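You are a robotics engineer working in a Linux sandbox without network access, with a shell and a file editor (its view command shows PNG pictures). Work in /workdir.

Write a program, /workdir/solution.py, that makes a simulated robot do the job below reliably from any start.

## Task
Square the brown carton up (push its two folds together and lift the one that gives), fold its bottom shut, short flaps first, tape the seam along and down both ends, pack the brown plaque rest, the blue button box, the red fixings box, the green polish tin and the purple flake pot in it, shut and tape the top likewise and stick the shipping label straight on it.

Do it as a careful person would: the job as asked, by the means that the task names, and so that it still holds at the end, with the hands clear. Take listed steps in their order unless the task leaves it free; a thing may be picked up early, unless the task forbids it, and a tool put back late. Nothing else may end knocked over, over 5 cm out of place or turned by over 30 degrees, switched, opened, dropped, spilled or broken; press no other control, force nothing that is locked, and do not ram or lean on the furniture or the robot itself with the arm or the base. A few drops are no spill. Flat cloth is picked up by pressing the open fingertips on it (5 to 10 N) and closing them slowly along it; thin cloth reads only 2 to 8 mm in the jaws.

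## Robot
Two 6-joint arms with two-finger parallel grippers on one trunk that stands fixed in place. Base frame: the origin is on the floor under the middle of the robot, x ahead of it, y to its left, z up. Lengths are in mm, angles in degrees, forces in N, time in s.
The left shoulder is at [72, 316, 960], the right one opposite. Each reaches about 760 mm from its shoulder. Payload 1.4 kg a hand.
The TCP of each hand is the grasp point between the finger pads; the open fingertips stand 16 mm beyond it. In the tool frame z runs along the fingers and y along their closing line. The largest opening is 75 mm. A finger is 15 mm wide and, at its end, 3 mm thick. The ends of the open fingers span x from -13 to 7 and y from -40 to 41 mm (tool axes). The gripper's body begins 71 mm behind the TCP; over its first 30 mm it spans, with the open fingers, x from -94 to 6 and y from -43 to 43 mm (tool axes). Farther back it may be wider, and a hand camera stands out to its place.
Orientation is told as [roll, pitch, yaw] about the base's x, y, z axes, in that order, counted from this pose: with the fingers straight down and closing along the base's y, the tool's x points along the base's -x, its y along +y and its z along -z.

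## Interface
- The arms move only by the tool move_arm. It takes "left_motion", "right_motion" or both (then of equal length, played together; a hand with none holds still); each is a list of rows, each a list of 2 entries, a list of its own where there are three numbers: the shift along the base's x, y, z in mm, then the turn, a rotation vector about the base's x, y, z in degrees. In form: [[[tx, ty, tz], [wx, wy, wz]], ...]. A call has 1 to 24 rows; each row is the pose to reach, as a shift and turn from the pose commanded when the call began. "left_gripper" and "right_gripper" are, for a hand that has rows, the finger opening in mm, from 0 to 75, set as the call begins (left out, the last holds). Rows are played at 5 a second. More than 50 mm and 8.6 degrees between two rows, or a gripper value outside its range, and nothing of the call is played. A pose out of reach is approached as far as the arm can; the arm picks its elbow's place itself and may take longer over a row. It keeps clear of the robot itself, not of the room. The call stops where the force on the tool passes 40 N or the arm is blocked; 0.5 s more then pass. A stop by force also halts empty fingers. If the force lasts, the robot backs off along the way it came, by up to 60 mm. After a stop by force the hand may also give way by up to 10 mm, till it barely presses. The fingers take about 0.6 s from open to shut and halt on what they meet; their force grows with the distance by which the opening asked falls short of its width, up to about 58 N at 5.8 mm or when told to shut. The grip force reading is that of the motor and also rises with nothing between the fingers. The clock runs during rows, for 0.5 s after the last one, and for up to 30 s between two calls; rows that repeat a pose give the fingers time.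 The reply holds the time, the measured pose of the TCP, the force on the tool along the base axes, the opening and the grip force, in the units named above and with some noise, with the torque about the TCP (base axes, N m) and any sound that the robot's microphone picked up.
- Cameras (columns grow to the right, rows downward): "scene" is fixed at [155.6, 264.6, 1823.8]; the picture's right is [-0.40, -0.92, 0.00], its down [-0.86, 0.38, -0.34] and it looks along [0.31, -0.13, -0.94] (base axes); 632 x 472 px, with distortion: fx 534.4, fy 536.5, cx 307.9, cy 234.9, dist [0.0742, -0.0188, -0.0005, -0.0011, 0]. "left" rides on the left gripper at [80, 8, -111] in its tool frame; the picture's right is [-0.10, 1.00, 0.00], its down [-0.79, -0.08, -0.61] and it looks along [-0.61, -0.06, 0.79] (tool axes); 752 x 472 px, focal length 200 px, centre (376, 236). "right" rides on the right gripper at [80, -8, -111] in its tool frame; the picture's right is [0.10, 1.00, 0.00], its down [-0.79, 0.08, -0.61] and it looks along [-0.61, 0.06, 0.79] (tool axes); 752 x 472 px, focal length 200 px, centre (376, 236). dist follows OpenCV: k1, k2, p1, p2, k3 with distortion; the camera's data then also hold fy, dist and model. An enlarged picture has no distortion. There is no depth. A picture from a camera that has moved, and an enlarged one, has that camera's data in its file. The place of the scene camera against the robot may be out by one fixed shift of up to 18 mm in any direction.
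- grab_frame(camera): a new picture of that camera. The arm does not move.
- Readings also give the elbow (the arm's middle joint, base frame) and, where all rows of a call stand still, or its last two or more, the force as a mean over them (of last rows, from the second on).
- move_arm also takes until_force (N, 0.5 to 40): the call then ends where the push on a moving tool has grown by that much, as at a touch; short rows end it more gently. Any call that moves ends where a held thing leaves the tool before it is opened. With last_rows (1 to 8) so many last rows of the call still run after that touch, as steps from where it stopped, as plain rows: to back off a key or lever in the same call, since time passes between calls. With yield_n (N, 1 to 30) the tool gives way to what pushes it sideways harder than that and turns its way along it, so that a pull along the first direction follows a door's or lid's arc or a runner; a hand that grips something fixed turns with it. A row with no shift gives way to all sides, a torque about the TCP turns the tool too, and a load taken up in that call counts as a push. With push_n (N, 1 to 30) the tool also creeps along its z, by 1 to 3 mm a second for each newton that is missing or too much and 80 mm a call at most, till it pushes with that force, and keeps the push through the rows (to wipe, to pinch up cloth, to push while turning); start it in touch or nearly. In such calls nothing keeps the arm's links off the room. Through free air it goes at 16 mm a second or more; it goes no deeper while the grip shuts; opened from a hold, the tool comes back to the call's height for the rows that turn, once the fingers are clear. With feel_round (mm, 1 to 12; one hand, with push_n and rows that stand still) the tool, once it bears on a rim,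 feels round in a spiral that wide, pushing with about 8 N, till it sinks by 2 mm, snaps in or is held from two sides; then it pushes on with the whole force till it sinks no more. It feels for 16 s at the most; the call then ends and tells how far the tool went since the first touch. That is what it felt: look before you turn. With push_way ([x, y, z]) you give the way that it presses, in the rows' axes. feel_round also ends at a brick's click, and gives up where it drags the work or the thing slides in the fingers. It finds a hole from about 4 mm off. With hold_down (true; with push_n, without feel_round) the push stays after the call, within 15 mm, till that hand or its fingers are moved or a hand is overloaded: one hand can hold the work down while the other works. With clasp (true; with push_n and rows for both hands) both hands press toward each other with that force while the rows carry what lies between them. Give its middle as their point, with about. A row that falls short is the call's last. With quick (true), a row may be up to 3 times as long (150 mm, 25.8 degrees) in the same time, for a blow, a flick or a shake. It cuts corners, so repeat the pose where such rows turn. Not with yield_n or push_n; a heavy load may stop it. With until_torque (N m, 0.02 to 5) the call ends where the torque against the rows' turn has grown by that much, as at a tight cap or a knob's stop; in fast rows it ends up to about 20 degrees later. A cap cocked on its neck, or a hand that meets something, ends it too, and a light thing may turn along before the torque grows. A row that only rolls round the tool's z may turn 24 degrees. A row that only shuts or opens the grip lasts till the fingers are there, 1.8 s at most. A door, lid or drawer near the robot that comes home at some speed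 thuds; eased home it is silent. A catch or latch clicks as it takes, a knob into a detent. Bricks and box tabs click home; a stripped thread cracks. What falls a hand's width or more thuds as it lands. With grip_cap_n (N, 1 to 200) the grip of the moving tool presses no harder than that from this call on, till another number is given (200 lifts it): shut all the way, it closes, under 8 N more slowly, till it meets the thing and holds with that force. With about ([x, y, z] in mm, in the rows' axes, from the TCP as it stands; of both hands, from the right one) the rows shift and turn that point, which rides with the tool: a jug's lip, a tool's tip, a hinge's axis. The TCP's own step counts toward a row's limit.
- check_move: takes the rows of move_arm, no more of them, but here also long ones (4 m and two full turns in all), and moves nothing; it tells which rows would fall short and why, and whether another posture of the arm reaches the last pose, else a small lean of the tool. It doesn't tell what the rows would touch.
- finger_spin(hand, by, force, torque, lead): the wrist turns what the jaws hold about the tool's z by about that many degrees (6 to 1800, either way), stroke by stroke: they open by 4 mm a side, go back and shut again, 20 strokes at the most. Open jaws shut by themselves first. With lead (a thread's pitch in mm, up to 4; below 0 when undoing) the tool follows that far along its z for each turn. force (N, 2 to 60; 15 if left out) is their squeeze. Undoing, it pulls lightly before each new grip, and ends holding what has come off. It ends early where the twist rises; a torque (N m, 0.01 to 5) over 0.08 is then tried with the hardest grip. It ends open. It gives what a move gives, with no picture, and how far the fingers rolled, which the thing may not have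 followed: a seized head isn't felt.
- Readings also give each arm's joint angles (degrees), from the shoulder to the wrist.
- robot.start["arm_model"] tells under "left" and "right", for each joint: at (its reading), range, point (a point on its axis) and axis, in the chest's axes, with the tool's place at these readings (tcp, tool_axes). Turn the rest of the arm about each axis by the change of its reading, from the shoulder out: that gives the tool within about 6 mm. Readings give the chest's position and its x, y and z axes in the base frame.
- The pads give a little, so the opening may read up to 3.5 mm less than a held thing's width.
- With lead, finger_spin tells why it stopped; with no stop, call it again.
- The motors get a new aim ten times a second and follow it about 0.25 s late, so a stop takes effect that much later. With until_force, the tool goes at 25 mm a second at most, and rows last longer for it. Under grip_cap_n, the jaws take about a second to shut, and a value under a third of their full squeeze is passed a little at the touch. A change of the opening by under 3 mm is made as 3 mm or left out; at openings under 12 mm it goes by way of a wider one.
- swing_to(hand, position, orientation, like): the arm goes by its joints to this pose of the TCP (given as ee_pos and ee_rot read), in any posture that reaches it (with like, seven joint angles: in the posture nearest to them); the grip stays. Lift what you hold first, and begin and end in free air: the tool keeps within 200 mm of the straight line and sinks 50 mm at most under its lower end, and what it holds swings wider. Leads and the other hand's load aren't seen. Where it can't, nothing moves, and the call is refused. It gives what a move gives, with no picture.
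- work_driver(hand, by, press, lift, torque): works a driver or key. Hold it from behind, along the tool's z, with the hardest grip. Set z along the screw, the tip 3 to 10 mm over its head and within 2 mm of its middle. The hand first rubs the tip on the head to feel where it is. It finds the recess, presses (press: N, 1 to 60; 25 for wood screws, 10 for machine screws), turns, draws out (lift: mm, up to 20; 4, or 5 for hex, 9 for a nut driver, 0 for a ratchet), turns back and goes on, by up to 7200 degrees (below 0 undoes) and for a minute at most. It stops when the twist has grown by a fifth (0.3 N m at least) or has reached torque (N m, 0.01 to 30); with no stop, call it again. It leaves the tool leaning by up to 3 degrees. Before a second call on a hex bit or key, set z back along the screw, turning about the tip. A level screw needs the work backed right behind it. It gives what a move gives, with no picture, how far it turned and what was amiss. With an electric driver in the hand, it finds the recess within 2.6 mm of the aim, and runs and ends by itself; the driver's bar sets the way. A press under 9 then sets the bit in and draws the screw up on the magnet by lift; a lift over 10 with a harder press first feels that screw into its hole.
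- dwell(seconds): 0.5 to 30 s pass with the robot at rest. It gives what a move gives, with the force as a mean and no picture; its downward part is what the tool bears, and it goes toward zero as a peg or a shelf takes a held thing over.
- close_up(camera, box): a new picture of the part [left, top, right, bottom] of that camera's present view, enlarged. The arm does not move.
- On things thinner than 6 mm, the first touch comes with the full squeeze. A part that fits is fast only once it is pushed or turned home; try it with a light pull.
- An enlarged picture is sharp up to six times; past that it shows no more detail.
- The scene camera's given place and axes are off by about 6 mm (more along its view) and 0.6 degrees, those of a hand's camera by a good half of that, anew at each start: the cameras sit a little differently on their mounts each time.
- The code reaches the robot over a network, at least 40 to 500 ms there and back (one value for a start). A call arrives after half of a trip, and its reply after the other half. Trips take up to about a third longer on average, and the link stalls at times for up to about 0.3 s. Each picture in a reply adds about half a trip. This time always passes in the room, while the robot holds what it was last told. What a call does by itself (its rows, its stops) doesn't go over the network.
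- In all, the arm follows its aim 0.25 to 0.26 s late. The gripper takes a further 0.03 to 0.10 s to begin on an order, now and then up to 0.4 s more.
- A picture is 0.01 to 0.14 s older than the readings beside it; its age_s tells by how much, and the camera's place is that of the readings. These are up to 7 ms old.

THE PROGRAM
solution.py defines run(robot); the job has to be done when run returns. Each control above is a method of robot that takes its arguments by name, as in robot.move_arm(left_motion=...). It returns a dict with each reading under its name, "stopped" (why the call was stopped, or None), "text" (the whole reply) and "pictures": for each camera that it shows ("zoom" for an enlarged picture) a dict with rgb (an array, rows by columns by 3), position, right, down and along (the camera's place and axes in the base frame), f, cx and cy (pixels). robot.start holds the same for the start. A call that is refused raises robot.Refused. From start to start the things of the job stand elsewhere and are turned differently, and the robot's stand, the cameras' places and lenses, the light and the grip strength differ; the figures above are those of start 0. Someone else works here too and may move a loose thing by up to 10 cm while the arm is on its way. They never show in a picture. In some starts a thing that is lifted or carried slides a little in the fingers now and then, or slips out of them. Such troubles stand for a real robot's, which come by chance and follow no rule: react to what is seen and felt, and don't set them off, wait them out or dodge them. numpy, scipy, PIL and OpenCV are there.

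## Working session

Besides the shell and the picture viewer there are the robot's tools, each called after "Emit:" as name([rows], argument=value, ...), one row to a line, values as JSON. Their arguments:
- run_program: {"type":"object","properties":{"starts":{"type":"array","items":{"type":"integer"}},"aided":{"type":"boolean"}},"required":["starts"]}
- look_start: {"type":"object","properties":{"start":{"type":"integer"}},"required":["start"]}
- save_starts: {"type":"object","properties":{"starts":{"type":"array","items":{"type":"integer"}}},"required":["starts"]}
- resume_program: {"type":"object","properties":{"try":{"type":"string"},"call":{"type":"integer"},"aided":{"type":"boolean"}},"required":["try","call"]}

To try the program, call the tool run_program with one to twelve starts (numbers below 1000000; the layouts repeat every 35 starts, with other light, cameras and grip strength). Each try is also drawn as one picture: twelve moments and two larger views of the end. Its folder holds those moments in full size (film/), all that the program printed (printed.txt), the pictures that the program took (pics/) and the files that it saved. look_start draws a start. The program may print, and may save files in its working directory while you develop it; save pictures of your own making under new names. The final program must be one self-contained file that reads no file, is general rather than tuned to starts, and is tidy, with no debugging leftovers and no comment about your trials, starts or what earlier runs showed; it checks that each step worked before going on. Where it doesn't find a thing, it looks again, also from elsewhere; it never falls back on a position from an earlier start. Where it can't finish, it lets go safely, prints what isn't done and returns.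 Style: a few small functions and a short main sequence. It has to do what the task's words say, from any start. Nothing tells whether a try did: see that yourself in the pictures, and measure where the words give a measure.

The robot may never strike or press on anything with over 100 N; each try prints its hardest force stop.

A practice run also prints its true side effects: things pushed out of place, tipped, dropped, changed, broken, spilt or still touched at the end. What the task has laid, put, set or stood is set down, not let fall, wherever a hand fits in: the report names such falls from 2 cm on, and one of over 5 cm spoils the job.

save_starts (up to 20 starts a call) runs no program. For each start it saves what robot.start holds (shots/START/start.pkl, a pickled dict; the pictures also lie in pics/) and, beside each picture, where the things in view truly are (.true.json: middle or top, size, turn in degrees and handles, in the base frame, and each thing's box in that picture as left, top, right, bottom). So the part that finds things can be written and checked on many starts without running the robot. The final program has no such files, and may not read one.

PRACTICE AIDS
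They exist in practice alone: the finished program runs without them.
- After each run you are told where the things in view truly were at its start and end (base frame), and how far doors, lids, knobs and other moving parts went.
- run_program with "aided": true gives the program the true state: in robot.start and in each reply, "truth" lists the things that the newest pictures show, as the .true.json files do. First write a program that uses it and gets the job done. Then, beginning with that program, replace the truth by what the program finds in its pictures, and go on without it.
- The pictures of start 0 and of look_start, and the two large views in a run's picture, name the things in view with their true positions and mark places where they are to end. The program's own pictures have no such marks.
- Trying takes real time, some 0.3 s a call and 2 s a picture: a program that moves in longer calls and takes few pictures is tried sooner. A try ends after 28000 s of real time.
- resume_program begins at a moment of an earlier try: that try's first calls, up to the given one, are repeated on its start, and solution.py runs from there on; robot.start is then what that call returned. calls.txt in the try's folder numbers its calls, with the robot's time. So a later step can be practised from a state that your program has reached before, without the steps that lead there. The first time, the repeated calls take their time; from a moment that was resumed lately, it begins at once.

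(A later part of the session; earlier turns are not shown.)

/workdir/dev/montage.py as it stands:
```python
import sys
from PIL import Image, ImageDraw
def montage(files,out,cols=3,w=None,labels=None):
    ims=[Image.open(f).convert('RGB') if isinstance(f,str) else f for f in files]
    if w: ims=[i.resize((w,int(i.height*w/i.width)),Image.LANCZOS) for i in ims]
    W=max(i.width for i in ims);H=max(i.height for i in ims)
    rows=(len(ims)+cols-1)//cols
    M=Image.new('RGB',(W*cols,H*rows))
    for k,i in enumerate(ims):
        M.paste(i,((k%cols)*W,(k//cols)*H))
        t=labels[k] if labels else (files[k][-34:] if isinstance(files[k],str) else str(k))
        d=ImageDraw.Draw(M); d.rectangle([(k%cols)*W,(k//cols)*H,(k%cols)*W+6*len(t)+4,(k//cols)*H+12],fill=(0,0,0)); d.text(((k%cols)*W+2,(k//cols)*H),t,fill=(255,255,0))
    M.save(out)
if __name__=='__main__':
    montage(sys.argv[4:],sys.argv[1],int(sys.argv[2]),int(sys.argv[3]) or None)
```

```bash
cd /workdir; cat dev/kin.py; cat dev/xlib.py
```

```text
import numpy as np
from scipy.spatial.transform import Rotation
np.set_printoptions(precision=1,suppress=True,linewidth=170)
X,Y,Z=np.eye(3)
DOWN=np.diag([-1.,1.,-1.])
SIGN={'left':1.,'right':-1.}
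LIMITS=np.array([[-148,173],[-88,118],[2,175],[-88,88],[2,178],[-118,118.]])
def rot(axis,deg):
    a=np.asarray(axis,float); return Rotation.from_rotvec(a/np.linalg.norm(a)*np.radians(deg)).as_matrix()
def rotv(v): return Rotation.from_rotvec(np.radians(v)).as_matrix()
def logv(R): return np.degrees(Rotation.from_matrix(R).as_rotvec())
def unit(v):
    v=np.asarray(v,float); return v/np.linalg.norm(v)
def V(*a): return np.array(a,float)
def from_rpy(e): return Rotation.from_euler('xyz',e,degrees=True).as_matrix()@DOWN
def to_rpy(R): return Rotation.from_matrix(R@DOWN).as_euler('xyz',degrees=True)
def frame(z,x=None,y=None):
    z=unit(z)
    if x is None: x=np.cross(y,z)
    x=unit(np.asarray(x,float)-z*(z@np.asarray(x,float)))
    return np.column_stack([x,np.cross(z,x),z])
def _rx(a): c,s=np.cos(a),np.sin(a); return np.array([[1,0,0],[0,c,-s],[0,s,c]])
def _ry(a): c,s=np.cos(a),np.sin(a); return np.array([[c,0,s],[0,1,0],[-s,0,c]])
def _rz(a): c,s=np.cos(a),np.sin(a); return np.array([[c,-s,0],[s,c,0],[0,0,1]])
def fk(side,q,full=False):
    s=SIGN[side]; q=np.radians(q)
    p0=V(60,300*s,960); R=_rz(-s*q[0]); p1=p0+20*R[:,0]; a=R[:,1]
    p2=p1+264*(R@_ry(q[1]))[:,2]
    p3=p2+252.25*(R@_ry(q[1]+q[2]-np.radians(13.765)))[:,2]
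    R=R@_ry(q[1]+q[2]+q[3]); p4=p3+74*R[:,2]; a5=-s*R[:,0]
    R=R@_rx(-s*(q[4]-np.pi/2))@_rz(-s*q[5])
    p=p4+R@V(44,0,166.3)
    if full: return p,R,np.array([p0,p1,p2,p3,p4,p4]),np.array([-s*Z,a,a,a,a5,-s*R[:,2]])
    return p,R
def ik(side,p,R):
    """joint angles and margin to the nearest limit (deg); reach shortfall counts as negative margin"""
    s=SIGN[side]; w=p-R@V(44,0,166.3)-V(60,300*s,960)
    az=np.arctan2(w[1],w[0]); M=_rz(-az)@R; z=M[:,2]
    pitch=np.arctan2(z[0],z[2])
    if pitch<-0.5: pitch+=2*np.pi
    b=-np.arcsin(np.clip(z[1],-1,1)); N=_rx(-b)@_ry(-pitch)@M; c=np.arctan2(N[1,0],N[0,0])
    r=np.hypot(w[0],w[1])-20-74*np.sin(pitch); h=w[2]-74*np.cos(pitch); d=np.hypot(r,h)
    e=np.arccos(np.clip((d*d-264**2-252.25**2)/(2*264*252.25),-1,1))
    q2=np.arctan2(r,h)-np.arctan2(252.25*np.sin(e),264+252.25*np.cos(e)); q3=e+np.radians(13.765)
    q=np.degrees([-s*az,q2,q3,pitch-q2-q3,np.pi/2-s*b,-s*c])
    return q,min((q-LIMITS[:,0]).min(),(LIMITS[:,1]-q).min(),516.25-d)
def six(q): return np.array(q)[[0,1,3,4,5,6]]
if __name__=='__main__':
    from lay import start
    for s in (0,3):
        d=start(s)
        for h in SIGN:
            q=six(d[h+'_joint angles']); p,R=fk(h,q); print(p-d[h+'_ee_pos'],to_rpy(R)-d[h+'_ee_rot'],ik(h,p,R)[0]-q)
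    q=V(20,30,80,-20,40,70); print(ik('left',*fk('left',q)),ik('right',*fk('right',q)))
def sag(side,q):
    p,R,O,A=fk(side,q,True); tq=np.einsum('ij,ij->i',np.cross(p+R@V(-44,0,-130)-O,-Z),A)
    return V(0,0,0,.2,.3,0)*np.tanh(tq/15)+V(0,.3,.2,0,0,0)*tq/300
import pickle,time,os
from kin import *
class Bot:
    def __init__(s,robot,cal):
        import sys; sys.stdout=open('log.txt','w',buffering=1)
        s.cal=pickle.load(open(f'/workdir/dev/cal_{cal}.pkl','rb')); s.off={'left':s.cal['x'][:6],'right':s.cal['x'][12:18]}; s.WR=rot(Z,s.cal['yaw']); s.Wt=s.cal['t']
        s.r=robot; s.last=robot.start; s.n=0; s.shots=[]
        if 'left_ee_pos' not in s.last: s.last=robot.dwell(seconds=0.5); s.n+=1
        s.cmd={h:s.pose(h) for h in SIGN}; s.scene=None
        if 'scene' in robot.start.get('pictures',{}): s.scene=robot.start['pictures']['scene']
    def resume(s,tr,call):
        st=pickle.load(open(f'/workdir/runs/{tr}/state.pkl','rb')); s.cmd=st['cmd'][call]; s.scene=st['scene']; s.n+=call; s.hist=st['cmd']
    hist={}
    def call(s,name,**k):
        s.n+=1
        r=getattr(s.r,name)(**k)
        if 'left_ee_pos' in r: s.last=r
        return r
    def mark(s,label=''):
        s.hist[s.n]=dict(s.cmd); pickle.dump(dict(cmd=s.hist,scene=s.scene),open('state.pkl','wb'))
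        if label: print('== call',s.n,'t',s.last['time'],label)
    def raw(s,h): return np.array(s.last[h+'_ee_pos']),from_rpy(s.last[h+'_ee_rot'])
    def pose(s,h):
        q=s.q(h); p,R=fk(h,q+s.off[h]+sag(h,q)); return s.WR@p+s.Wt,s.WR@R
    def joints(s,h,p,R):
        q,m=ik(h,s.WR.T@(np.asarray(p,float)-s.Wt),s.WR.T@R); q=q-s.off[h]-sag(h,q)
        return q,min((q-LIMITS[:,0]).min(),(LIMITS[:,1]-q).min(),q[2]-40)
    def order(s,h,p,R): return fk(h,s.joints(h,p,R)[0])
    def q(s,h): return six(s.last[h+'_joint angles'])
    def force(s,h): return np.array(s.last[h+'_wrist_force'])
    def swing(s,h,p,R):
        q,m=s.joints(h,p,R); po,Ro=fk(h,q)
        if m<1: print('  LIMIT swing',h,q,m)
        r=s.call('swing_to',hand=h,position=[float(x) for x in po],orientation=[float(x) for x in to_rpy(Ro)],like=[float(x) for x in np.insert(q,2,0)])
        s.cmd[h]=(np.array(p,float),R)
        if r['stopped']: print('STOP swing',r['stopped']); s.cmd[h]=s.pose(h)
        s.mark(); return r
    def move(s,left=None,right=None,step=40,turn=8,lg=None,rg=None,hold=0,**kw):
        W={h:(w if isinstance(w,list) else [w]) for h,w in (('left',left),('right',right)) if w is not None}
        G={h:g for h,g in (('left',lg),('right',rg)) if g is not None}
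        nw=max([len(w) for w in W.values()]+[1])
        for h in G: W.setdefault(h,[s.cmd[h]])
        for h in W: W[h]=W[h]+[W[h][-1]]*(nw-len(W[h]))
        path={h:[] for h in W}; cur={h:s.cmd[h] for h in W}
        for i in range(nw):
            D={h:(np.asarray(W[h][i][0],float)-cur[h][0],logv(W[h][i][1]@cur[h][1].T)) for h in W}
            n=max(1,int(np.ceil(max(max(np.linalg.norm(d)/step,np.linalg.norm(w)/turn) for d,w in D.values())-1e-6)))
            for h in W:
                path[h]+=[(cur[h][0]+D[h][0]*k/n,rotv(D[h][1]*k/n)@cur[h][1]) for k in range(1,n+1)]; cur[h]=path[h][-1]
        for h in W:
            path[h]+=[path[h][-1]]*hold
            ms=[s.joints(h,*x) for x in path[h]]; w=min(ms,key=lambda a:a[1])
            if w[1]<1: print('  LIMIT',h,w)
        N=len(next(iter(path.values())))
        for a in range(0,N,24):
            args=dict(kw)
            for h in W:
                p0,R0=s.order(h,*s.cmd[h]); args[h+'_motion']=[[(p-p0).tolist(),logv(R@R0.T).tolist()] for p,R in [s.order(h,*x) for x in path[h][a:a+24]]]
                if h in G and a==0: args[h+'_gripper']=float(G[h])
            r=s.call('move_arm',**args)
            for h in W: s.cmd[h]=path[h][min(a+24,N)-1]
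            notes=[l for l in r['text'].split('\n') if not l.startswith(('left_','right_','time','chest')) and 'joints allow' not in l and 'stops so far' not in l]
            if notes: print('  NOTE',s.n,notes)
            if r['stopped'] or 'out of reach' in r['text']:
                for h in W:
                    if r['stopped'] or h+' hand out of' in r['text']: s.cmd[h]=s.pose(h)
                if r['stopped']: break
        s.mark(); return r
    def rel(s,h,d,R=None): return (s.cmd[h][0]+np.asarray(d,float),s.cmd[h][1] if R is None else R)
    def show(s,*hs):
        for h in hs or SIGN:
            p,R=s.pose(h); print('  ',s.n,h[0],'p',p,'e',p-s.cmd[h][0],'er',logv(R@s.cmd[h][1].T),'F',s.force(h),'w',s.last[h+'_width'])
    def _keep(s,r,cam,key,label):
        pic=dict(r['pictures'][key]); pic.update(true={h:s.pose(h) for h in SIGN},cam=cam,n=s.n,label=label,truth=r.get('truth'),read={k:v for k,v in s.last.items() if k.startswith(('left','right'))},cmd=dict(s.cmd))
        from vis import cam_R
        x=s.cal['x']
        if cam=='scene': t=s.WR@(pic['position']+x[24:27])+s.Wt; R=s.WR@rotv(x[27:30])@cam_R(pic)
        else:
            y=x[:12] if cam=='left' else x[12:24]; p0,R0=s.raw(cam); p1,R1=s.pose(cam); dR=R1@rotv(y[6:9])@R0.T; t=p1+R1@y[9:12]+dR@(pic['position']-p0); R=dR@cam_R(pic)
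        pic.update(position=t,right=R[:,0],down=R[:,1],along=R[:,2])
        if key=='scene': s.scene=pic
        os.makedirs('pk',exist_ok=True); pickle.dump(pic,open('pk/%03d_%s.pkl'%(s.n,label or cam),'wb')); s.mark(); return pic
    def grab(s,cam,label=''): return s._keep(s.call('grab_frame',camera=cam),cam,cam,label)
    def zoom(s,cam,box,label=''): return s._keep(s.call('close_up',camera=cam,box=[int(b) for b in box]),cam,'zoom',label)
    def look(s,p,half,label='',cam='scene'):
        if cam=='scene': c=s.scene; W,H=632,472
        else:
            hp,R=s.pose(cam); g=SIGN[cam]; W,H=752,472
            c=dict(position=hp+R@V(80,8*g,-111),right=R@V(-.1*g,.995,0),down=R@V(-.786,-.079*g,-.61),along=R@V(-.607,-.06*g,.79),f=200,cx=376,cy=236)
        d=np.array(p)-c['position']; z=d@c['along']
        u=c['cx']+c['f']*(d@c['right'])/z; v=c['cy']+c['f']*(d@c['down'])/z; h=min(half*c['f']/abs(z),H/2); w=h*W/H
        u=np.clip(u,w,W-w); v=np.clip(v,h,H-h)
        return s.zoom(cam,[u-w,v-h,u+w,v+h],label)
def things(pic): return {x['name'].replace('brown carton ','').replace('brown carton','carton'):x for x in pic['truth']}
def carton(pic):
    T=things(pic); c=T.get('carton')
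    out=' carton %s yaw %s tilt %s'%(c['centre'],c['yaw'],c['tilt']) if c else ' carton ?'
    out+=' |'+' '.join('%s=%d'%(''.join(w[0] for w in n.split()),x['now']) for n,x in sorted(T.items()) if 'now' in x)
    print(out); return T

def tip(p,R,off=(0,0,16)): return np.asarray(p,float)-R@np.asarray(off,float),R
PARK={h:fk(h,V(-70,-20,100,70,90,0)) for h in SIGN}
KP=V(110,110,110,17,17,14)
cs=lambda a:(np.cos(np.radians(a)),np.sin(np.radians(a)))
def push(h,pose,F,at=(0,0,16)):
    q,_=ik(h,*pose); p,R,O,A=fk(h,q,True)
    return fk(h,q+np.degrees(np.einsum('ij,ij->i',np.cross((p+R@np.asarray(at,float)-O)/1000,F),A)/KP))
ROLLER=V(142,-47,0)
def gun_grip(phi,gx=-70): return V(gx,-18,0),rot(Y,-phi)@DOWN
def gun_R(t,d):
    """gun axes for travel t on a level face, into-surface angle d"""
    x=-Z*cs(d)[0]+t*cs(d)[1]; return frame(np.cross(Z,t),x=x)
def gun_pose(grip,roller,t,d):
    G=gun_R(t,d); return roller+G@(grip[0]-ROLLER),G@grip[1]
def loads(h,pose,L):
    q,_=ik(h,*pose); p,R,O,A=fk(h,q,True)
    return fk(h,q+sum(np.degrees(np.einsum('ij,ij->i',np.cross((p+R@np.asarray(at,float)-O)/1000,F),A)/KP) for F,at in L))
def gun_cmd(g,pose,F=V(0,0,0),w=3.3):
    return loads('right',pose,[(w*Z,g[1].T@(V(35,-5,0)-g[0])),(F,g[1].T@(ROLLER-g[0]))])
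def roller_at(b,g):
    p,R=b.pose('right'); return p+R@g[1].T@(ROLLER-g[0])
def clasp(h,c,pitch,F=0,gap=0,yaw=0,beta=32,half=123.5):
    v=V(cs(pitch)[1],0,cs(pitch)[0]); n=-SIGN[h]*Y; Rc=rot(Z,yaw); R=Rc@frame(n*cs(beta)[0]+v*cs(beta)[1],x=n); n=Rc@n
    return push(h,tip(c-(half+gap)*n,R,(7,0,16)),F*n,(7,0,16))
def side_R(h,tilt,yaw=0):
    n=-SIGN[h]*rot(Z,yaw)@Y; return frame(n*cs(tilt)[1]-Z*cs(tilt)[0],x=-n)
def flap(h,c,yaw,half,a,F=0,off=0,r=60,hy=None):
    tilt=np.interp(a,[0,90,135,160],[60,45,30,10])
    n=-SIGN[h]*rot(Z,yaw)@Y; u=n*cs(a)[1]+Z*cs(a)[0]; m=-n*cs(a)[0]+Z*cs(a)[1]
    return push(h,tip(c-half*n+r*u+(3.5+off)*m,side_R(h,tilt,SIGN[h]*15 if hy is None else hy),(7,0,16)),-F*m)
def centre(T):
    for a,b in (('left wall','right wall'),('carton','back wall')):
        if a in T and b in T: return (np.array(T[a]['centre'])+T[b]['centre'])/2
def peek(b,h,eye,at,q0=None):
    """pose that puts the hand camera near eye with at in view and the fingers high"""
    from scipy.optimize import minimize
    def cost(q):
        p,R=fk(h,q); cam=p+R@V(80,0,-111); return 3e3*(1-unit(at-cam)@R@unit([-.1,0,1]))+((cam-eye)**2).sum()*.3+max(0,800-p[2])**2
    lim=np.c_[LIMITS[:,0]+6,LIMITS[:,1]-6]; lim[2,0]=45
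    r=min((minimize(cost,q,bounds=lim) for q in (V(20,40,60,30,40,0),V(20,40,60,30,40,90),V(20,40,60,30,40,-90))),key=lambda r:r.fun); return fk(h,r.x)
```

```bash
cd /workdir; for r in 020 021 022 024 027 029 033 034 036 037 038; do echo "######## $r"; cat runs/${r}_start29/solution.py; done; cat dev/t5.py; cat L dev/sh.py
```

```text
######## 020
import sys; sys.path.insert(0,'/workdir/dev')
from xlib import *
def run(robot):
    b=Bot(robot,29); b.grab('scene')
    c=V(428,80,740); Rc=rot(Z,5); ex,ey=Rc[:,0],Rc[:,1]
    see=lambda l='': carton(b.look(c-ey*60+Z*70,200,l))
    RL=lambda t: Rc@rot(X,-t)@DOWN; RR=lambda t: Rc@rot(X,t)@DOWN; I=np.interp
    A=c+122*ey; D=c-120*ey; C=c-295*ey
    b.move(left=tip(A+12*ey+Z*80,RL(28)),right=tip(C-10*ey+Z*100,RR(0)),lg=0,rg=0)
    b.move(left=[tip(A+12*ey+Z*8,RL(28)),tip(A+2*ey+Z*1,RL(28))],right=[tip(C-10*ey,RR(0)),tip(C-2*ey-Z,RR(0))],step=20); b.show()
    def both(a,F,sh=0):
        u=-ey*cs(a)[0]+Z*cs(a)[1]; n=-ey*cs(a)[1]-Z*cs(a)[0]; Cn=D+170*u-sh*ey; d=unit(A-sh*ey-Cn)
        k=I(a,[30,90],[0,1]); t=Cn+(1-k)*(-5*ey-6*Z)+k*(6*n-16*u+3*Z)
        return push('left',tip(A-sh*ey+Z*I(a,[40,70,130],[0,10,14])+ey*I(a,[70,130],[0,14]),RL(I(a,[70,130],[28,68]))),-F*ey*(d@ey)),push('right',tip(t,RR(I(a,[20,90,160],[0,15,5]))),F*d)
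    def go(L,**k):
        P=[both(*x) for x in L]; b.move(left=[p[0] for p in P],right=[p[1] for p in P],**k); b.show(); return see()
    go([(2,8),(5,16),(6,26),(8,26)],step=12)
    go([(12,22),(20,14),(30,9),(45,6),(60,5),(75,4)],step=20)
    go([(80,4,80),(90,4,165)],step=25)
    go([(a,4,165) for a in (100,110,120,130)],step=20); b.mark('130')
    c=c-165*ey; D=c-120*ey; see=lambda l='': carton(b.look(c+ey*60+Z*70,200,l))
    def over(a,r,F):
        u=-ey*cs(a)[0]+Z*cs(a)[1]; n=-ey*cs(a)[1]-Z*cs(a)[0]; return push('right',tip(D+r*u+3*Z+5*n,RR(I(a,[20,90,160],[0,15,5]))),-F*Z)
    b.move(right=over(130,148,4)); b.show(); see()
    b.move(left=[b.rel('left',40*ey+10*Z),b.rel('left',100*ey+30*Z),b.rel('left',180*ey+80*Z)],right=[over(134,146,4),over(138,144,4),over(142,143,4)],step=20); b.show(); see()
    b.move(right=[over(a,143,4) for a in (150,158)],step=10); b.show('right'); see()
    b.move(right=[over(a,143,0) for a in (150,140,130)],step=20); b.show('right'); see()
    b.move(right=[over(a,150,0) for a in (120,110,100,90,80)]); b.show('right'); T=see(); b.mark('over')
    for n,t in T.items():
        if 'wall' in n or 'flap' in n: print(n,t['centre'],t['pivot'])
######## 021
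import sys; sys.path.insert(0,'/workdir/dev')
from xlib import *
def run(robot):
    b=Bot(robot,29); b.resume('020_start29',7)
    c=V(428,82,740); Rc=rot(Z,5); ex,ey=Rc[:,0],Rc[:,1]
    see=lambda l='': carton(b.look(c-ey*90+Z*70,200,l))
    RL=lambda t: Rc@rot(X,-t)@DOWN; RR=lambda t: Rc@rot(X,t)@DOWN; I=np.interp
    A=c+122*ey; D=c-120*ey
    U=lambda a: -ey*cs(a)[0]+Z*cs(a)[1]
    def stop(a,F,sh): return push('left',tip(A-sh*ey+Z*I(a,[40,70],[2,10])+ey*I(a,[70,110],[0,8]),RL(I(a,[70,110],[28,50]))),-F*ey)
    def lift(a,F):
        n=-ey*cs(a)[1]-Z*cs(a)[0]; Cn=D+170*U(a); k=I(a,[30,90],[0,1]); t=Cn+(1-k)*(-5*ey-6*Z)+k*(6*n-16*U(a)+3*Z)
        return push('right',tip(t,RR(I(a,[20,90],[0,15]))),F*unit(A-Cn))
    def vee(a,H,N,sh=0,off=0):
        x=I(a,[60,90,110],[42,31,24]); return push('right',tip(D+170*U(a)+7*Z+(x-sh)*ey+off*(Z-ey),RR(I(a,[110,150],[30,0])),(0,20,16)),H*ey-N*Z)
    b.move(left=[stop(a,1,0) for a in (60,45,30,20)],right=[lift(a,0) for a in (60,45,30,20)]); b.show(); T=see(); a0=T['right wall']['now']
    b.move(right=[b.rel('right',-20*ey),vee(a0,0,0,0,60)],rg=0); b.move(right=vee(a0,0,0,0,30),rg=40); b.move(right=vee(a0,0,0)); b.show(); see(); b.mark('vee')
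    L=[(45,0),(60,0),(75,0),(82,80),(90,165),(100,165),(110,165)]
    b.move(left=[stop(a,3,s) for a,s in L],right=[vee(a,3,I(a,[90,110],[3,10]),s) for a,s in L],step=25); b.show(); see()
    b.move(left=[b.rel('left',40*ey+20*Z),b.rel('left',100*ey+50*Z),b.rel('left',200*ey+120*Z)],right=vee(115,0,8,165)); b.show(); see()
    b.move(right=[vee(a,0,4,165) for a in (125,135,145,152,158)],step=15); b.show('right'); see()
    b.move(right=[vee(a,0,1,165) for a in (145,135,125,115,105)]+[vee(95,0,0,165,8),vee(90,0,0,165,40)],step=25); b.show('right'); T=see(); b.mark('over')
    for n,t in T.items():
        if 'wall' in n or 'flap' in n: print(n,t['centre'],t['pivot'])
######## 022
import sys; sys.path.insert(0,'/workdir/dev')
from xlib import *
def run(robot):
    b=Bot(robot,29); b.resume('021_start29',13)
    c=V(428,82,740); Rc=rot(Z,5); ex,ey=Rc[:,0],Rc[:,1]
    see=lambda l='': carton(b.look(c-ey*90+Z*70,200,l))
    RL=lambda t: Rc@rot(X,-t)@DOWN; RR=lambda t: Rc@rot(X,t)@DOWN; I=np.interp
    A=c+122*ey; D=c-120*ey
    U=lambda a: -ey*cs(a)[0]+Z*cs(a)[1]
    def stop(a,F,sh): return push('left',tip(A-sh*ey+Z*I(a,[45,75],[2,30])+ey*I(a,[45,75,110],[0,-5,13]),RL(I(a,[70,110],[28,50]))),-F*ey)
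    def lift(a,F):
        n=-ey*cs(a)[1]-Z*cs(a)[0]; Cn=D+170*U(a); k=I(a,[30,90],[0,1]); t=Cn+(1-k)*(-5*ey-6*Z)+k*(6*n-16*U(a)+3*Z)
        return push('right',tip(t,RR(I(a,[20,90],[0,15]))),F*unit(A-Cn))
    def vee(a,H,N,sh=0,off=0):
        x=I(a,[60,90,110],[42,31,24]); return push('right',tip(D+170*U(a)+7*Z+(x-sh)*ey+off*(Z-ey),RR(I(a,[110,150],[30,0])),(0,20,16)),H*ey-N*Z)
    L=[(45,0),(60,0),(75,0),(82,80),(90,155),(100,155),(110,155)]
    b.move(left=[stop(a,3,s) for a,s in L],right=[vee(a,3,I(a,[90,110],[3,10]),s) for a,s in L],step=25); b.show(); see()
    b.move(left=[b.rel('left',40*ey+20*Z),b.rel('left',100*ey+50*Z),b.rel('left',200*ey+120*Z)],right=vee(115,0,8,155)); b.show(); see()
    b.move(right=[vee(a,0,4,155) for a in (125,135,145,152,158)],step=15); b.show('right'); see()
    b.move(right=[vee(a,0,1,155) for a in (145,135,125,115,105)]+[vee(95,0,0,155,8),vee(90,0,0,155,40)],step=25); b.show('right'); T=see(); b.mark('over')
    for n,t in T.items():
        if 'wall' in n or 'flap' in n: print(n,t['centre'],t['pivot'])
######## 024
import sys; sys.path.insert(0,'/workdir/dev')
from xlib import *
def run(robot):
    b=Bot(robot,29); b.resume('023_start29',19)
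    c=V(432,-77,740); Rc=rot(Z,2); ex,ey=Rc[:,0],Rc[:,1]
    see=lambda l='': carton(b.look(c+Z*70,200,l))
    RR=lambda t: Rc@rot(X,t)@DOWN; I=np.interp
    U=lambda a: -ey*cs(a)[0]+Z*cs(a)[1]
    def vee(a,H,N,off=0):
        x=I(a,[60,90,110],[42,31,24]); return push('right',tip(c-120*ey+170*U(a)+7*Z+x*ey+off*(Z-ey),RR(I(a,[110,150],[30,0])),(0,20,16)),H*ey-N*Z)
    for top,N,wait in ((125,4,20),(135,10,0),(135,10,15),(135,20,15)):
        b.move(right=[vee(a,0,n) for a,n in ((125,4),(top,N))],step=15)
        if wait: b.call('dwell',seconds=wait)
        print(top,N,wait); b.show('right'); see()
        b.move(right=[vee(a,0,0) for a in (120,110,100)]+[vee(90,0,0,8),vee(80,0,0,15),vee(70,0,0,25)],step=15); T=see(); c[:2]=T['carton']['centre'][:2]; a=T['right wall']['now']
        b.call('dwell',seconds=10); see()
        if N==20: return
        b.move(left=[tip(c+160*ey+80*Z,RR(-50)),tip(c+130*ey+25*Z,RR(-50))])
        b.move(right=[vee(a,0,0,15),vee(a,0,4)]+[vee(x,0,6) for x in np.linspace(a,110,5)],step=15)
        b.move(left=[b.rel('left',40*ey+20*Z),b.rel('left',140*ey+80*Z)]); T=see(); c[:2]=T['carton']['centre'][:2]
######## 027
import sys; sys.path.insert(0,'/workdir/dev')
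from xlib import *
def run(robot):
    b=Bot(robot,29); b.resume('024_start29',36)
    see=lambda l='': carton(b.look(V(430,-30,850),260,l))
    def go(L,**k): b.move(**{h:[clasp(h,*x) for x in L] for h in SIGN},**k); b.show()
    c=V(432,-97,858)
    b.move(right=b.rel('right',V(0,-60,20)))
    go([(c+Z*60,150,0,50,2),(c,110,0,25,2)],lg=75,rg=75); see()
    go([(c,110,0,0,2),(c,110,8,0,2)],step=15,hold=2); see()
    go([(c+Z*40,110,8,0,2),(V(450,0,950),125,8)],step=25); see()
    go([(V(460,0,945),155,8),(V(470,0,905),200,8)],step=25,turn=6); see()
    go([(V(470,0,876),200,8)],step=10,hold=2); see()
    go([(V(470,0,876),200,0),(V(470,0,876),200,0,40)],step=15); see(); b.mark('standing')
######## 029
import sys; sys.path.insert(0,'/workdir/dev')
from xlib import *
def run(robot):
    b=Bot(robot,29); b.resume('028_start29',62)
    see=lambda l='': carton(b.look(V(437,0,930),170,l))
    c=V(433,0,926.5); Rc=rot(Z,-2)
    def sf(h,a,F=0,off=0,r=60):
        tilt=np.interp(a,[0,90,135,160],[60,45,30,10])
        n=-SIGN[h]*Rc@Y; u=n*cs(a)[1]+Z*cs(a)[0]; m=-n*cs(a)[0]+Z*cs(a)[1]
        return push(h,tip(c-120*n+r*u+(3.5+off)*m,frame(n*cs(tilt)[1]-Z*cs(tilt)[0],x=-n),(7,0,16)),-F*m)
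    def lf(h,a,F=0,off=0,r=62):
        tilt=55; s=-SIGN[h]*Rc@Y
        n=-SIGN[h]*Rc@X; u=n*cs(a)[1]+Z*cs(a)[0]; m=-n*cs(a)[0]+Z*cs(a)[1]
        return push(h,tip(c+4*Z-85*n-15*s+r*u+(3.5+off)*m-4*n,frame(s*cs(tilt)[1]-Z*cs(tilt)[0],x=-s),(7,0,16)),-F*m)
    def go(f,L,**k): b.move(**{h:[f(h,*x) for x in L] for h in SIGN},**k); b.show()
    go(sf,[(145,3,0,55)],step=20,hold=2); see()
    b.call('dwell',seconds=14); see()
    go(sf,[(110,0),(85,0),(70,0,10)]); see(); b.mark('short')
    b.move(**{h:lf(h,45,0,0,135) for h in SIGN})
    go(lf,[(0,0,15,100),(0,0,15)]); see()
    go(lf,[(0,0),(22,3),(45,3)],step=20); see()
    go(lf,[(68,3),(90,5)],step=20,hold=2); see()
    b.call('dwell',seconds=15); b.mark('long held')
    go(lf,[(70,0),(55,0,20)]); see(); b.mark('long')
######## 033
import sys; sys.path.insert(0,'/workdir/dev')
from xlib import *
def run(robot):
    b=Bot(robot,29); b.resume('029_start29',68)
    see=lambda l='': carton(b.look(V(437,0,930),200,l))
    def go(f,L,**k): b.move(**{h:[f(h,*x) for x in L] for h in SIGN},**k); b.show()
    c=V(433,-3,880)
    go(lambda h,x,y,z:tip(c+SIGN[h]*V(x,y,0)+z*Z,side_R(h,68,SIGN[h]*10)),[(0,90,120),(0,170,120),(115,170,0)])
    def turn(h,a,off): return tip(c+rot(Z,a)@V(88.5+off,90,0)*SIGN[h],side_R(h,68,SIGN[h]*10))
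    go(turn,[(-3,25)]); see()
    go(turn,[(0,10),(20,5),(40,5),(60,5),(80,5),(100,5),(100,40)],step=25); T=see()
    yaw=T['carton']['yaw']+90; c=centre(T); c[2]=930.5; print(c,yaw)
    lf=lambda h,*x: flap(h,c,yaw-90,85,*x)
    go(lf,[(0,0,30),(0,0,10)])
    go(lf,[(0,0),(22,3),(45,3)],step=20); see()
    go(lf,[(68,3),(90,5)],step=20,hold=2); see()
    b.call('dwell',seconds=15); b.mark('long held')
    go(lf,[(70,0),(55,0,20)]); see(); b.mark('long')
######## 034
import sys; sys.path.insert(0,'/workdir/dev')
from xlib import *
def run(robot):
    b=Bot(robot,29); b.resume('033_start29',79)
    see=lambda l='': carton(b.look(V(430,-30,930),170,l))
    def go(f,L,**k): b.move(**{h:[f(h,*x) for x in L] for h in SIGN},**k); b.show()
    go(lambda h,*x: flap(h,V(443,-1,930),8,85,*x),[(70,0),(45,0,20),(0,0,40)])
    b.move(lg=75,rg=75)
    def cl(h,c,F,gap=0):
        n=-SIGN[h]*rot(Z,6)@Y; return push(h,tip(c-(88.5+gap)*n,side_R(h,68,6),(7,0,16)),F*n,(7,0,16))
    go(cl,[(V(443,-1,880),0,25),(V(443,-1,880),5),(V(405,-50,882),5),(V(405,-50,880),0,30)],step=20); T=see()
    c=centre(T); c[2]=934; yaw=T['carton']['yaw']; Rc=rot(Z,yaw); t=-Rc@X; print(c,yaw)
    lf=lambda h,*x: flap(h,c-4*Z,yaw,85,*x)
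    go(lf,[(0,0,40),(45,0,20),(68,2),(90,4)],lg=0,rg=0)
    RL=Rc@rot(X,-62)@DOWN
    b.move(left=[lf('left',65),lf('left',45,0,25)]); b.swing('left',*tip(c+Rc@V(-30,70,80),RL))
    b.move(right=flap('right',c-4*Z+70*Rc@X,yaw,85,90,4,0,50))
    b.move(left=[tip(c+Rc@V(-30,20,50),RL),tip(c+Rc@V(-30,-15,20),RL),push('left',tip(c+Rc@V(-30,-15,3),RL),-8*Z)],step=20); b.show(); see()
    b.move(right=[b.rel('right',V(0,-60,40)),b.rel('right',V(-30,-160,40))]); see()
    G=V(522,-334,786); RG=rot(Z,-42); g=gun_grip(20,-55); P=(G+RG@g[0],RG@g[1])
    b.swing('right',P[0]+Z*150,P[1]); b.move(right=P,rg=50,step=25,hold=2); b.move(rg=0,hold=5); b.show()
    b.move(right=gun_cmd(g,(P[0]+Z*180,P[1]))); b.grab('scene'); b.mark('gun')
    W=lambda s,z,d,F=V(0,0,0): gun_cmd(g,gun_pose(g,c+s*t+z*Z,t,d),F)
    b.swing('right',*gun_cmd(g,gun_pose(g,V(560,-230,950),rot(Z,-15)@t,-45)))
    b.move(right=W(-160,20,-40)); b.move(right=W(-148,-35,-12),step=15,turn=5,hold=2); b.show('right'); print(Rc.T@(roller_at(b,g)-c)); see(); b.mark('at wall')
    for F in (3,6):
        b.move(right=W(-136,-35,-12,F*t),step=10,hold=3); b.show(); print(Rc.T@(roller_at(b,g)-c)); see()
    b.move(right=[W(-136,-10,-20,5*t),W(-132,8,-30,4*t-4*Z),W(-120,12,-40,-6*Z),W(-50,12,-45,-6*Z)],step=10,turn=4,hold=2); b.show(); print(Rc.T@(roller_at(b,g)-c)); see(); b.mark('top')
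######## 036
import sys; sys.path.insert(0,'/workdir/dev')
from xlib import *
def run(robot):
    b=Bot(robot,29); b.resume('035_start29',114)
    see=lambda l='': carton(b.look(V(400,-50,930),170,l))
    c=V(439,-54,930); Rc=rot(Z,5); t=-Rc@X; g=gun_grip(20,-55)
    W=lambda s,z,d,F=V(0,0,0): gun_cmd(g,gun_pose(g,c+s*t+z*Z,t,d),F)
    RL=Rc@rot(Z,20)@rot(X,-60)@DOWN
    b.swing('left',*tip(c+Rc@V(60,110,60),RL)); b.move(left=[tip(c+Rc@V(60,40,30),RL),push('left',tip(c+Rc@V(60,40,3),RL),-8*Z)])
    def go(*a,step=10):
        b.move(right=W(*a),step=step,turn=4); print(a,Rc.T@(roller_at(b,g)-c),b.force('right'),b.q('right'))
    go(110,12,-50,-4*Z); go(125,12,-50,-3*Z); go(134,8,-50,-2*Z-2*t); see()
    for z in (0,-15,-30,-50): go(136,z,-55,-3*t,step=5)
    see(); b.mark('down')
    for d in (-45,-35,-25,-15): go(136,-50,d,-3*t)
    see()
    for s in (150,170,200): go(s,-50,-15)
    see(); b.look(c+123*t-30*Z,100,cam='left')
######## 037
import sys; sys.path.insert(0,'/workdir/dev')
from xlib import *
def run(robot):
    b=Bot(robot,29); b.resume('034_start29',96)
    see=lambda l='': carton(b.look(V(420,-50,930),170,l))
    g=gun_grip(20,-55)
    b.move(left=b.rel('left',V(-55,0,0)),step=10,hold=2); T=see(); c=centre(T); c[2]=930; Rc=rot(Z,T['carton']['yaw']); t=-Rc@X; print(c)
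    p,RL=b.pose('left'); p=p+RL@V(0,0,16); L=lambda F: push('left',tip(p,RL),-12*Z-(F@t)*t*.7); print(Rc.T@(p-c))
    W=lambda s,z,d,F=V(0,0,0): gun_cmd(g,gun_pose(g,c+s*t+z*Z,t,d),F,3.7)
    def go(P,step=10,left=True):
        b.move(right=[W(*a) for a in P],left=[L(a[3]) for a in P] if left else None,step=step,turn=4); print(P[-1][:3],Rc.T@(roller_at(b,g)-c),b.force('right'),b.force('left'))
    b.swing('right',*gun_cmd(g,gun_pose(g,V(560,-230,950),rot(Z,-15)@t,-45)))
    b.move(right=W(-160,30,-40)); go([(-146,-45,-5,0*t)],15); see(); b.mark('at wall')
    N=8
    go([(-135,-45,-5,N*t)],5); see()
    for z in (-30,-15,0): go([(-135,z,-5,N*t)],5)
    for a in (30,60,90): go([(-123-12*cs(a)[0],12*cs(a)[1],-5-a/4,N*(t*cs(a)[0]-Z*cs(a)[1]))],5)
    for s in (-100,-70,-40): go([(s,12,-40,-N*Z)])
    see(); b.mark('top')
    b.move(left=[b.rel('left',V(0,20,60)),b.rel('left',V(0,200,90))])
    b.swing('left',*peek(b,'left',V(640,200,900),V(540,-50,890)))
    go([(50,12,-45,-N*Z)],left=False); see(); b.look(V(540,-50,910),120,cam='left'); b.mark('mid')
######## 038
import sys; sys.path.insert(0,'/workdir/dev')
from xlib import *
def run(robot):
    b=Bot(robot,29); b.resume('034_start29',96)
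    see=lambda l='': carton(b.look(V(450,-50,930),150,l))
    g=gun_grip(20,-55); c=V(453,-52,929); Rc=rot(Z,7); t=-Rc@X
    W=lambda s,z,d,N=0,y=0: gun_cmd(g,gun_pose(g,c+s*t+z*Z+y*Rc@Y,t,d),-N*Z,3.7)
    def go(*a,step=10):
        r=b.move(right=W(*a),step=step,turn=4); print(a,Rc.T@(roller_at(b,g)-c),b.force('right'))
    b.swing('right',*gun_cmd(g,gun_pose(g,V(560,-230,980),rot(Z,-15)@t,-45)))
    go(-112,50,-55,step=30); go(-112,16,-55)
    for i,N in enumerate((0,1,2,3,4,5)): go(-112+10*i,12,-55,N)
    for i,N in enumerate((4,3,2,1,0)): go(-50+10*i,12,-55,N)
    see()
    go(0,12,-55,6); go(15,12,-55,6); see()
    for z in (30,50,70,90,110,130): go(15,z,-55)
    go(15,130,-55,0,-90,step=30); see()
from xlib import *
import itertools
def marg(q): return min((q-LIMITS[:,0]).min(),(LIMITS[:,1]-q).min(),q[2]-38)
for top in (934,855):
 for cx,cy in ((400,-60),(430,-60),(455,-110),(480,-110)):
  res=[]
  for phi,a in itertools.product((5,10,15,20,25,30,40),range(85,130,5)):
    t=V(-cs(a)[1],cs(a)[0],0); c=V(cx,cy,top); Q=[]
    for s,z,d in ((-136,-40,-10),(-136,0,-25),(-100,12,-45),(0,12,-45),(136,12,-50),(136,-55,-50),(136,-55,-30)):
        Q.append(ik('right',*gun_pose(gun_grip(phi,-52),c+s*t+z*Z,t,d))[0])
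    m=[marg(q) for q in Q]; res.append((min(m),phi,a,np.array(m),Q[0],Q[-1]))
  res.sort(key=lambda r:-r[0])
  for r in res[:2]: print(top,cx,cy,*r[1:])
#!/bin/bash
d=$(ls -d /workdir/runs/* | tail -1); echo $d; cat $d/log.txt; date +%T
import sys,glob,os,pickle
sys.path.insert(0,'/workdir/dev')
from montage import *
# usage: sh.py [run|-] cols width [pattern...]
run=sys.argv[1]
if run=='-': run=os.path.basename(sorted(glob.glob('/workdir/runs/*'))[-1])
fs=sorted(set(f for p in (sys.argv[4:] or ['*']) for f in glob.glob(f'/workdir/runs/{run}/pk/{p}.pkl')))
montage([Image.fromarray(pickle.load(open(f,'rb'))['rgb']) for f in fs],'/workdir/view/m1.png',int(sys.argv[2]),int(sys.argv[3]) or None,[os.path.basename(f)[:-4] for f in fs])
```

```bash
cd /workdir; cat dev/vis.py dev/ba.py dev/c6.py dev/lay.py; cat runs/005_start29/solution.py
```

```text
import numpy as np, cv2, pickle, glob
from kin import *
def cam_R(c):
    R=np.column_stack([c['right'],c['down'],c['along']]); u,_,vt=np.linalg.svd(R); return u@vt
def project(c,P,R=None,t=None):
    R=cam_R(c) if R is None else R; t=c['position'] if t is None else t
    d=(np.asarray(P,float)-t)@R; z=np.maximum(d[...,2],1e-3); x=d[...,0]/z; y=d[...,1]/z
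    if 'dist' in c:
        k1,k2,p1,p2,k3=c['dist']; r=np.minimum(x*x+y*y,1.5); g=1+k1*r+k2*r*r+k3*r**3
        x,y=x*g+2*p1*x*y+p2*(r+2*x*x),y*g+p1*(r+2*y*y)+2*p2*x*y
    return np.stack([c['cx']+c['f']*x,c['cy']+c.get('fy',c['f'])*y],-1)
def normalized(c,uv):
    K=np.array([[c['f'],0,c['cx']],[0,c.get('fy',c['f']),c['cy']],[0,0,1.]])
    n=cv2.undistortPoints(np.asarray(uv,float).reshape(-1,1,2),K,np.array(c.get('dist',np.zeros(5)),float)).reshape(-1,2)
    return np.c_[n,np.ones(len(n))]
def ortho(c,z,x=(100,900),y=(-700,700),res=1.,R=None,t=None):
    xs=np.arange(x[1],x[0],-res); ys=np.arange(y[1],y[0],-res)
    P=np.stack(np.broadcast_arrays(xs[:,None],ys[None,:],z),-1)
    uv=project(c,P,R,t).astype(np.float32)-.5
    return cv2.remap(c['rgb'],uv[...,0],uv[...,1],cv2.INTER_LINEAR),uv+.5
def load(run,pat='*'): return [pickle.load(open(f,'rb')) for f in sorted(glob.glob(f'/workdir/runs/{run}/pk/{pat}.pkl'))]
import sys; sys.path.insert(0,'/workdir/dev')
from vis import *
from scipy.sparse.csgraph import connected_components
from scipy.sparse import coo_matrix
sift=cv2.SIFT_create(contrastThreshold=0.015,edgeThreshold=8)
def handmask(Ps,h):
    g=np.array([cv2.cvtColor(p['rgb'],cv2.COLOR_RGB2GRAY) for p in Ps if p['cam']==h and p['f']<250]).astype(float)
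    return cv2.dilate((np.percentile(g,85,0)<135).astype(np.uint8),np.ones((13,13)))==0
def feats(c,mask):
    out=[]
    for k,(o,u,v,W,H) in enumerate(((V(800,650,757),-Y,-X,1300,620),(V(870,400,1050),-Y,-unit([.53,0,1]),900,420))):
        P=o+np.arange(W)[None,:,None]*u+np.arange(H)[:,None,None]*v
        uv=project(c,P).astype(np.float32)-.5
        g=cv2.remap(cv2.cvtColor(c['rgb'],cv2.COLOR_RGB2GRAY),uv[...,0],uv[...,1],cv2.INTER_CUBIC)
        m=cv2.remap(mask.astype(np.uint8),uv[...,0],uv[...,1],cv2.INTER_NEAREST)
        J=np.stack([np.gradient(uv,axis=0),np.gradient(uv,axis=1)],-1); det=abs(np.linalg.det(J)); fro=np.sqrt((J**2).sum((-1,-2)))
        m=cv2.erode(m&(det/(fro+1e-9)>.2),np.ones((15,15)))
        kp=sift.detect(g,m); kp=list({(round(p.pt[0]),round(p.pt[1])):p for p in kp if 2.5<p.size<16}.values())
        for p in kp: p.angle=0
        if not kp: out.append((np.zeros((0,2)),None,np.zeros((0,3)))); continue
        kp,de=sift.compute(g,kp); pt=np.array([p.pt for p in kp])-.25
        d=(o+pt[:,:1]*u+pt[:,1:]*v-c['position'])@cam_R(c)
        out.append((pt,de,d/np.linalg.norm(d,axis=1,keepdims=True)))
    return out
def tracks(Ps):
    M={h:handmask(Ps,h) for h in SIGN}; M['scene']=np.ones((472,632),bool)
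    F=[feats(p,M[p['cam']]) for p in Ps]; view=[];ray=[];off={}
    for i,f in enumerate(F):
        for k in range(2): off[i,k]=len(view); view+=[i]*len(f[k][0]); ray+=list(f[k][2])
    E=[]
    for i in range(len(F)):
        for j in range(i):
            for k in range(2):
                a,b=F[i][k],F[j][k]
                if len(a[0])<3 or len(b[0])<3: continue
                D=np.sqrt(np.maximum((a[1]**2).sum(1)[:,None]+(b[1]**2).sum(1)-2*a[1]@b[1].T,0)); D[np.linalg.norm(a[0][:,None]-b[0],axis=2)>110]=1e4
                n=D.argmin(1); s=np.sort(D,1); ok=(s[:,0]<.6*s[:,1])&(s[:,0]<200)&(D.argmin(0)[n]==np.arange(len(n)))
                ia=np.nonzero(ok)[0]; d=a[0][ia]-b[0][n[ia]]
                good=((np.linalg.norm(d[:,None]-d,axis=2)<1.5+.08*np.linalg.norm(a[0][ia][:,None]-a[0][ia],axis=2))&(np.linalg.norm(a[0][ia][:,None]-a[0][ia],axis=2)<90)).sum(1)>=3
                E+=[(off[i,k]+x,off[j,k]+n[x]) for x in ia[good]]
    E=np.array(E); N=len(view); _,lab=connected_components(coo_matrix((np.ones(len(E)),E.T),(N,N)),directed=False)
    keep=np.bincount(lab)[lab]>=3
    return np.array(view)[keep],np.unique(lab[keep],return_inverse=True)[1],np.array(ray)[keep]
def skew(v):
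    o=np.zeros(v.shape[:-1]); return np.stack([np.stack([o,-v[...,2],v[...,1]],-1),np.stack([v[...,2],o,-v[...,0]],-1),np.stack([-v[...,1],v[...,0],o],-1)],-2)
def solve(poses,sig,view,tr,ray,x=None,scales=(30,15,8,4,4,2,2,2,2,2),noise=1.0):
    """residual in mrad"""
    x=np.zeros(len(sig)) if x is None else x.copy(); nt=tr.max()+1; w=np.ones(len(view)); dist=np.full(len(view),400.)
    for sc in scales:
        T,R=poses(x); nv=len(T); Jx=np.zeros((nv,6,len(x)))
        for k in range(len(x)):
            if sig[k]<1e-5: continue
            e=x.copy(); e[k]+=1e-2; T1,R1=poses(e); A=R1@R.transpose(0,2,1); Jx[:,:3,k]=(T1-T)*100; Jx[:,3:,k]=np.stack([A[:,2,1]-A[:,1,2],A[:,0,2]-A[:,2,0],A[:,1,0]-A[:,0,1]],1)*50
        d=np.einsum('nij,nj->ni',R[view],ray); Pm=np.eye(3)-d[:,:,None]*d[:,None,:]
        for _ in range(3):
            W=w*(1000/dist/noise)**2; A=np.zeros((nt,3,3)); b=np.zeros((nt,3)); np.add.at(A,tr,Pm*W[:,None,None]); np.add.at(b,tr,np.einsum('nij,nj->ni',Pm,T[view])*W[:,None])
            A+=np.eye(3)*1e-6; P=np.linalg.solve(A,b[...,None])[...,0]; v=P[tr]-T[view]; dist=np.maximum(np.linalg.norm(v,axis=1),100); u=v/dist[:,None]; r=(u-d)*dist[:,None]; e=np.linalg.norm(r,axis=1)*1000/dist; w=1/(1+(e/sc)**2)**2
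        Pm=np.eye(3)-u[:,:,None]*u[:,None,:]; W=w*(1000/dist/noise)**2; A=np.zeros((nt,3,3))+np.eye(3)*1e-6; np.add.at(A,tr,Pm*W[:,None,None])
        Jc=np.concatenate([-Pm,skew(d)*dist[:,None,None]],2)
        U=np.zeros((nv,6,6)); g=np.zeros((nv,6)); np.add.at(U,view,np.einsum('nij,nik,n->njk',Jc,Jc,W)); np.add.at(g,view,np.einsum('nij,ni,n->nj',Jc,r,W))
        B=np.zeros((nt,nv,3,6)); np.add.at(B,(tr,view),Pm@Jc*W[:,None,None]); B=B.transpose(0,2,1,3).reshape(nt,3,-1); gp=np.zeros((nt,3)); np.add.at(gp,tr,np.einsum('nij,nj,n->ni',Pm,r,W))
        AB=np.linalg.solve(A,B); S=-B.reshape(nt*3,-1).T@AB.reshape(nt*3,-1)
        for i in range(nv): S[6*i:6*i+6,6*i:6*i+6]+=U[i]
        g=g.ravel()-AB.reshape(nt*3,-1).T@gp.ravel(); J=Jx.reshape(nv*6,-1); H=J.T@S@J+np.diag(1/sig**2)
        x-=np.linalg.solve(H,J.T@g+x/sig**2)
    return x,e,P,np.sqrt(np.diag(np.linalg.inv(H)))
if __name__=='__main__':
    for run in sys.argv[1:]:
        t=tracks(load(run)); pickle.dump(t,open(f'/workdir/runs/{run}/tracks.pkl','wb')); print(run,len(t[0]),t[1].max(),np.bincount(t[0]))
from ba import *
np.set_printoptions(precision=2)
for run in sys.argv[1:]:
    Ps=load(run); view,tr,ray=pickle.load(open(f'/workdir/runs/{run}/tracks.pkl','rb'))
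    for p in Ps:
        p['R']=cam_R(p); p['c']=None
        if p['cam']!='scene':
            h=p['cam']; p['q']=six(p['read'][h+'_joint angles']); p['q']+=sag(h,p['q']); p['fk']=np.array(p['read'][h+'_ee_pos']),from_rpy(p['read'][h+'_ee_rot'])
    def poses(x):
        T=[];R=[]
        for i,p in enumerate(Ps):
            h=p['cam']
            if h=='scene': T.append(p['position']+x[24:27]); R.append(rotv(x[27:30])@p['R']); continue
            y=x[:12] if h=='left' else x[12:24]; key=np.r_[y,x[30+6*i:36+6*i]].tobytes()
            if p['c']!=key:
                p0,R0=p['fk']; p1,R1=fk(h,p['q']+y[:6]+x[30+6*i:36+6*i]); p1=p1+R1@y[9:12]; dR=R1@rotv(y[6:9])@R0.T; p['c']=key; p['v']=p1+dR@(p['position']-p0),dR@p['R']
            T.append(p['v'][0]); R.append(p['v'][1])
        return np.array(T),np.array(R)
    x,er,P,sd=solve(poses,np.array(([2,.3,.3,3,3,3]+[.3]*3+[3]*3)*2+[15]*3+[1]*3+[.1]*6*len(Ps)),view,tr,ray,scales=(40,20,10,10,5,5,3,3,3,2,2,2))
    print(run,'med %.2f'%np.median(er),'\n L',x[:12],'\n R',x[12:24],'\n S',x[24:30])
    T={t['name']:t for p in Ps for t in p['truth']}; TT,RR=poses(x); A=[];B=[]
    for n,h in (('shipping label','right'),('green polish tin','left')):
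        t=T[n]; c=np.array(t['centre'])+[0,0,t['size'][2]/2]
        I=[i for i,p in enumerate(Ps) if p['cam']==h and 40<project(p,c)[1]<190 and 40<project(p,c)[0]<710]; M=np.zeros((3,3)); b=np.zeros(3)
        for i in I:
            o=ortho(Ps[i],c[2],(c[0]-90,c[0]+90),(c[1]-60,c[1]+60),.5,RR[i],TT[i])[0].astype(int)
            m=o[...,2]>.7*o[140:220,100:140,2].max() if h=='right' else o[...,1]>o[...,0]+8
            cs=max(cv2.findContours(cv2.morphologyEx(m.astype(np.uint8),cv2.MORPH_OPEN,np.ones((3,3))),0,1)[0],key=cv2.contourArea)
            if h=='right':
                mm=np.zeros(m.shape,np.uint8); cv2.drawContours(mm,[cs],0,1,-1); cs=max(cv2.findContours(cv2.morphologyEx(mm,cv2.MORPH_OPEN,np.ones((31,31))),0,1)[0],key=cv2.contourArea)
            (u,v),sz,a=cv2.minAreaRect(cs); q=c+[90-v/2,60-u/2,0]
            if abs(max(sz)/2-max(t['size']))>(3 if h=='right' else 8): continue
            d=unit(q-TT[i]); Pm=np.eye(3)-np.outer(d,d); M+=Pm; b+=Pm@q
        q=np.linalg.solve(M,b); print(n,q-c,np.trace(M)/2); A.append(q);B.append(c)
    A=np.array(A);B=np.array(B); ang=lambda d:np.degrees(np.arctan2(d[1],d[0])); yaw=ang(B[1]-B[0])-ang(A[1]-A[0]); t=B.mean(0)-rot(Z,yaw)@A.mean(0); t[2]=B[0,2]-A[0,2]; print(yaw,t)
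    pickle.dump(dict(x=x[:30],yaw=yaw,t=t),open(f'/workdir/dev/cal_{run.split("start")[1]}.pkl','wb'))
import json,pickle,numpy as np
def truth(s):
    T={}
    for c in ('scene','left','right'):
        for x in json.load(open(f'/workdir/shots/{s}/pics/000_{c}.true.json'))['things']: T.setdefault(x['name'],x)
    return T
def start(s): return pickle.load(open(f'/workdir/shots/{s}/start.pkl','rb'))
if __name__=='__main__':
  names=set()
  for s in range(35):
    T=truth(s); d=start(s); names|=set(T)
    def f(n):
        x=T.get(n)
        if not x: return '      -        '
        c=x.get('centre',x.get('top')); return '%4d %4d %3d %4d'%(c[0],c[1],c[2],x['yaw'])
    p=d['pictures']['scene']
    print('%2d'%s,'C',f('brown carton inside'),'|G',f('red tape gun'),'|L',f('shipping label'),'|tin',f('green polish tin'),'|cam',p['position'].round().astype(int),int(p['f']))
  print(names)
import sys; sys.path.insert(0,'/workdir/dev')
from xlib import *
def run(robot):
    b=Bot(robot); t0=time.time(); print('begin',t0)
    park={h:fk(h,V(-70,-20,100,70,90,0)) for h in SIGN}
    for h in SIGN: b.swing(h,*park[h])
    b.grab('scene')
    for p in ([450,0,750],[500,400,750],[450,-380,750]): b.look(p,230)
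    rng=np.random.default_rng(1)
    for h in SIGN:
        n=0
        while n<24:
            p=V(rng.uniform(280,500),SIGN[h]*rng.uniform(-50,420),rng.uniform(900,1010))
            R=rotv([rng.uniform(-45,45),rng.uniform(-35,35),0])@rot(Z,rng.uniform(-120,120))@DOWN
            q,m=ik(h,p,R)
            cam=p+R@V(80,0,-111); al=R@V(-.61,0,.79)
            if m<6 or al[2]>-.6 or cam[2]<930 or cam[0]<230: continue
            hit=cam+al*(745-cam[2])/al[2]
            if not(330<hit[0]<600 and abs(hit[1])<450): continue
            try: b.swing(h,p,R)
            except robot.Refused as e: print(e); continue
            b.call('dwell',seconds=0.5)
            b.show(h); b.grab(h); n+=1
        b.swing(h,*park[h])
    print('end',time.time(),time.time()-t0)
```

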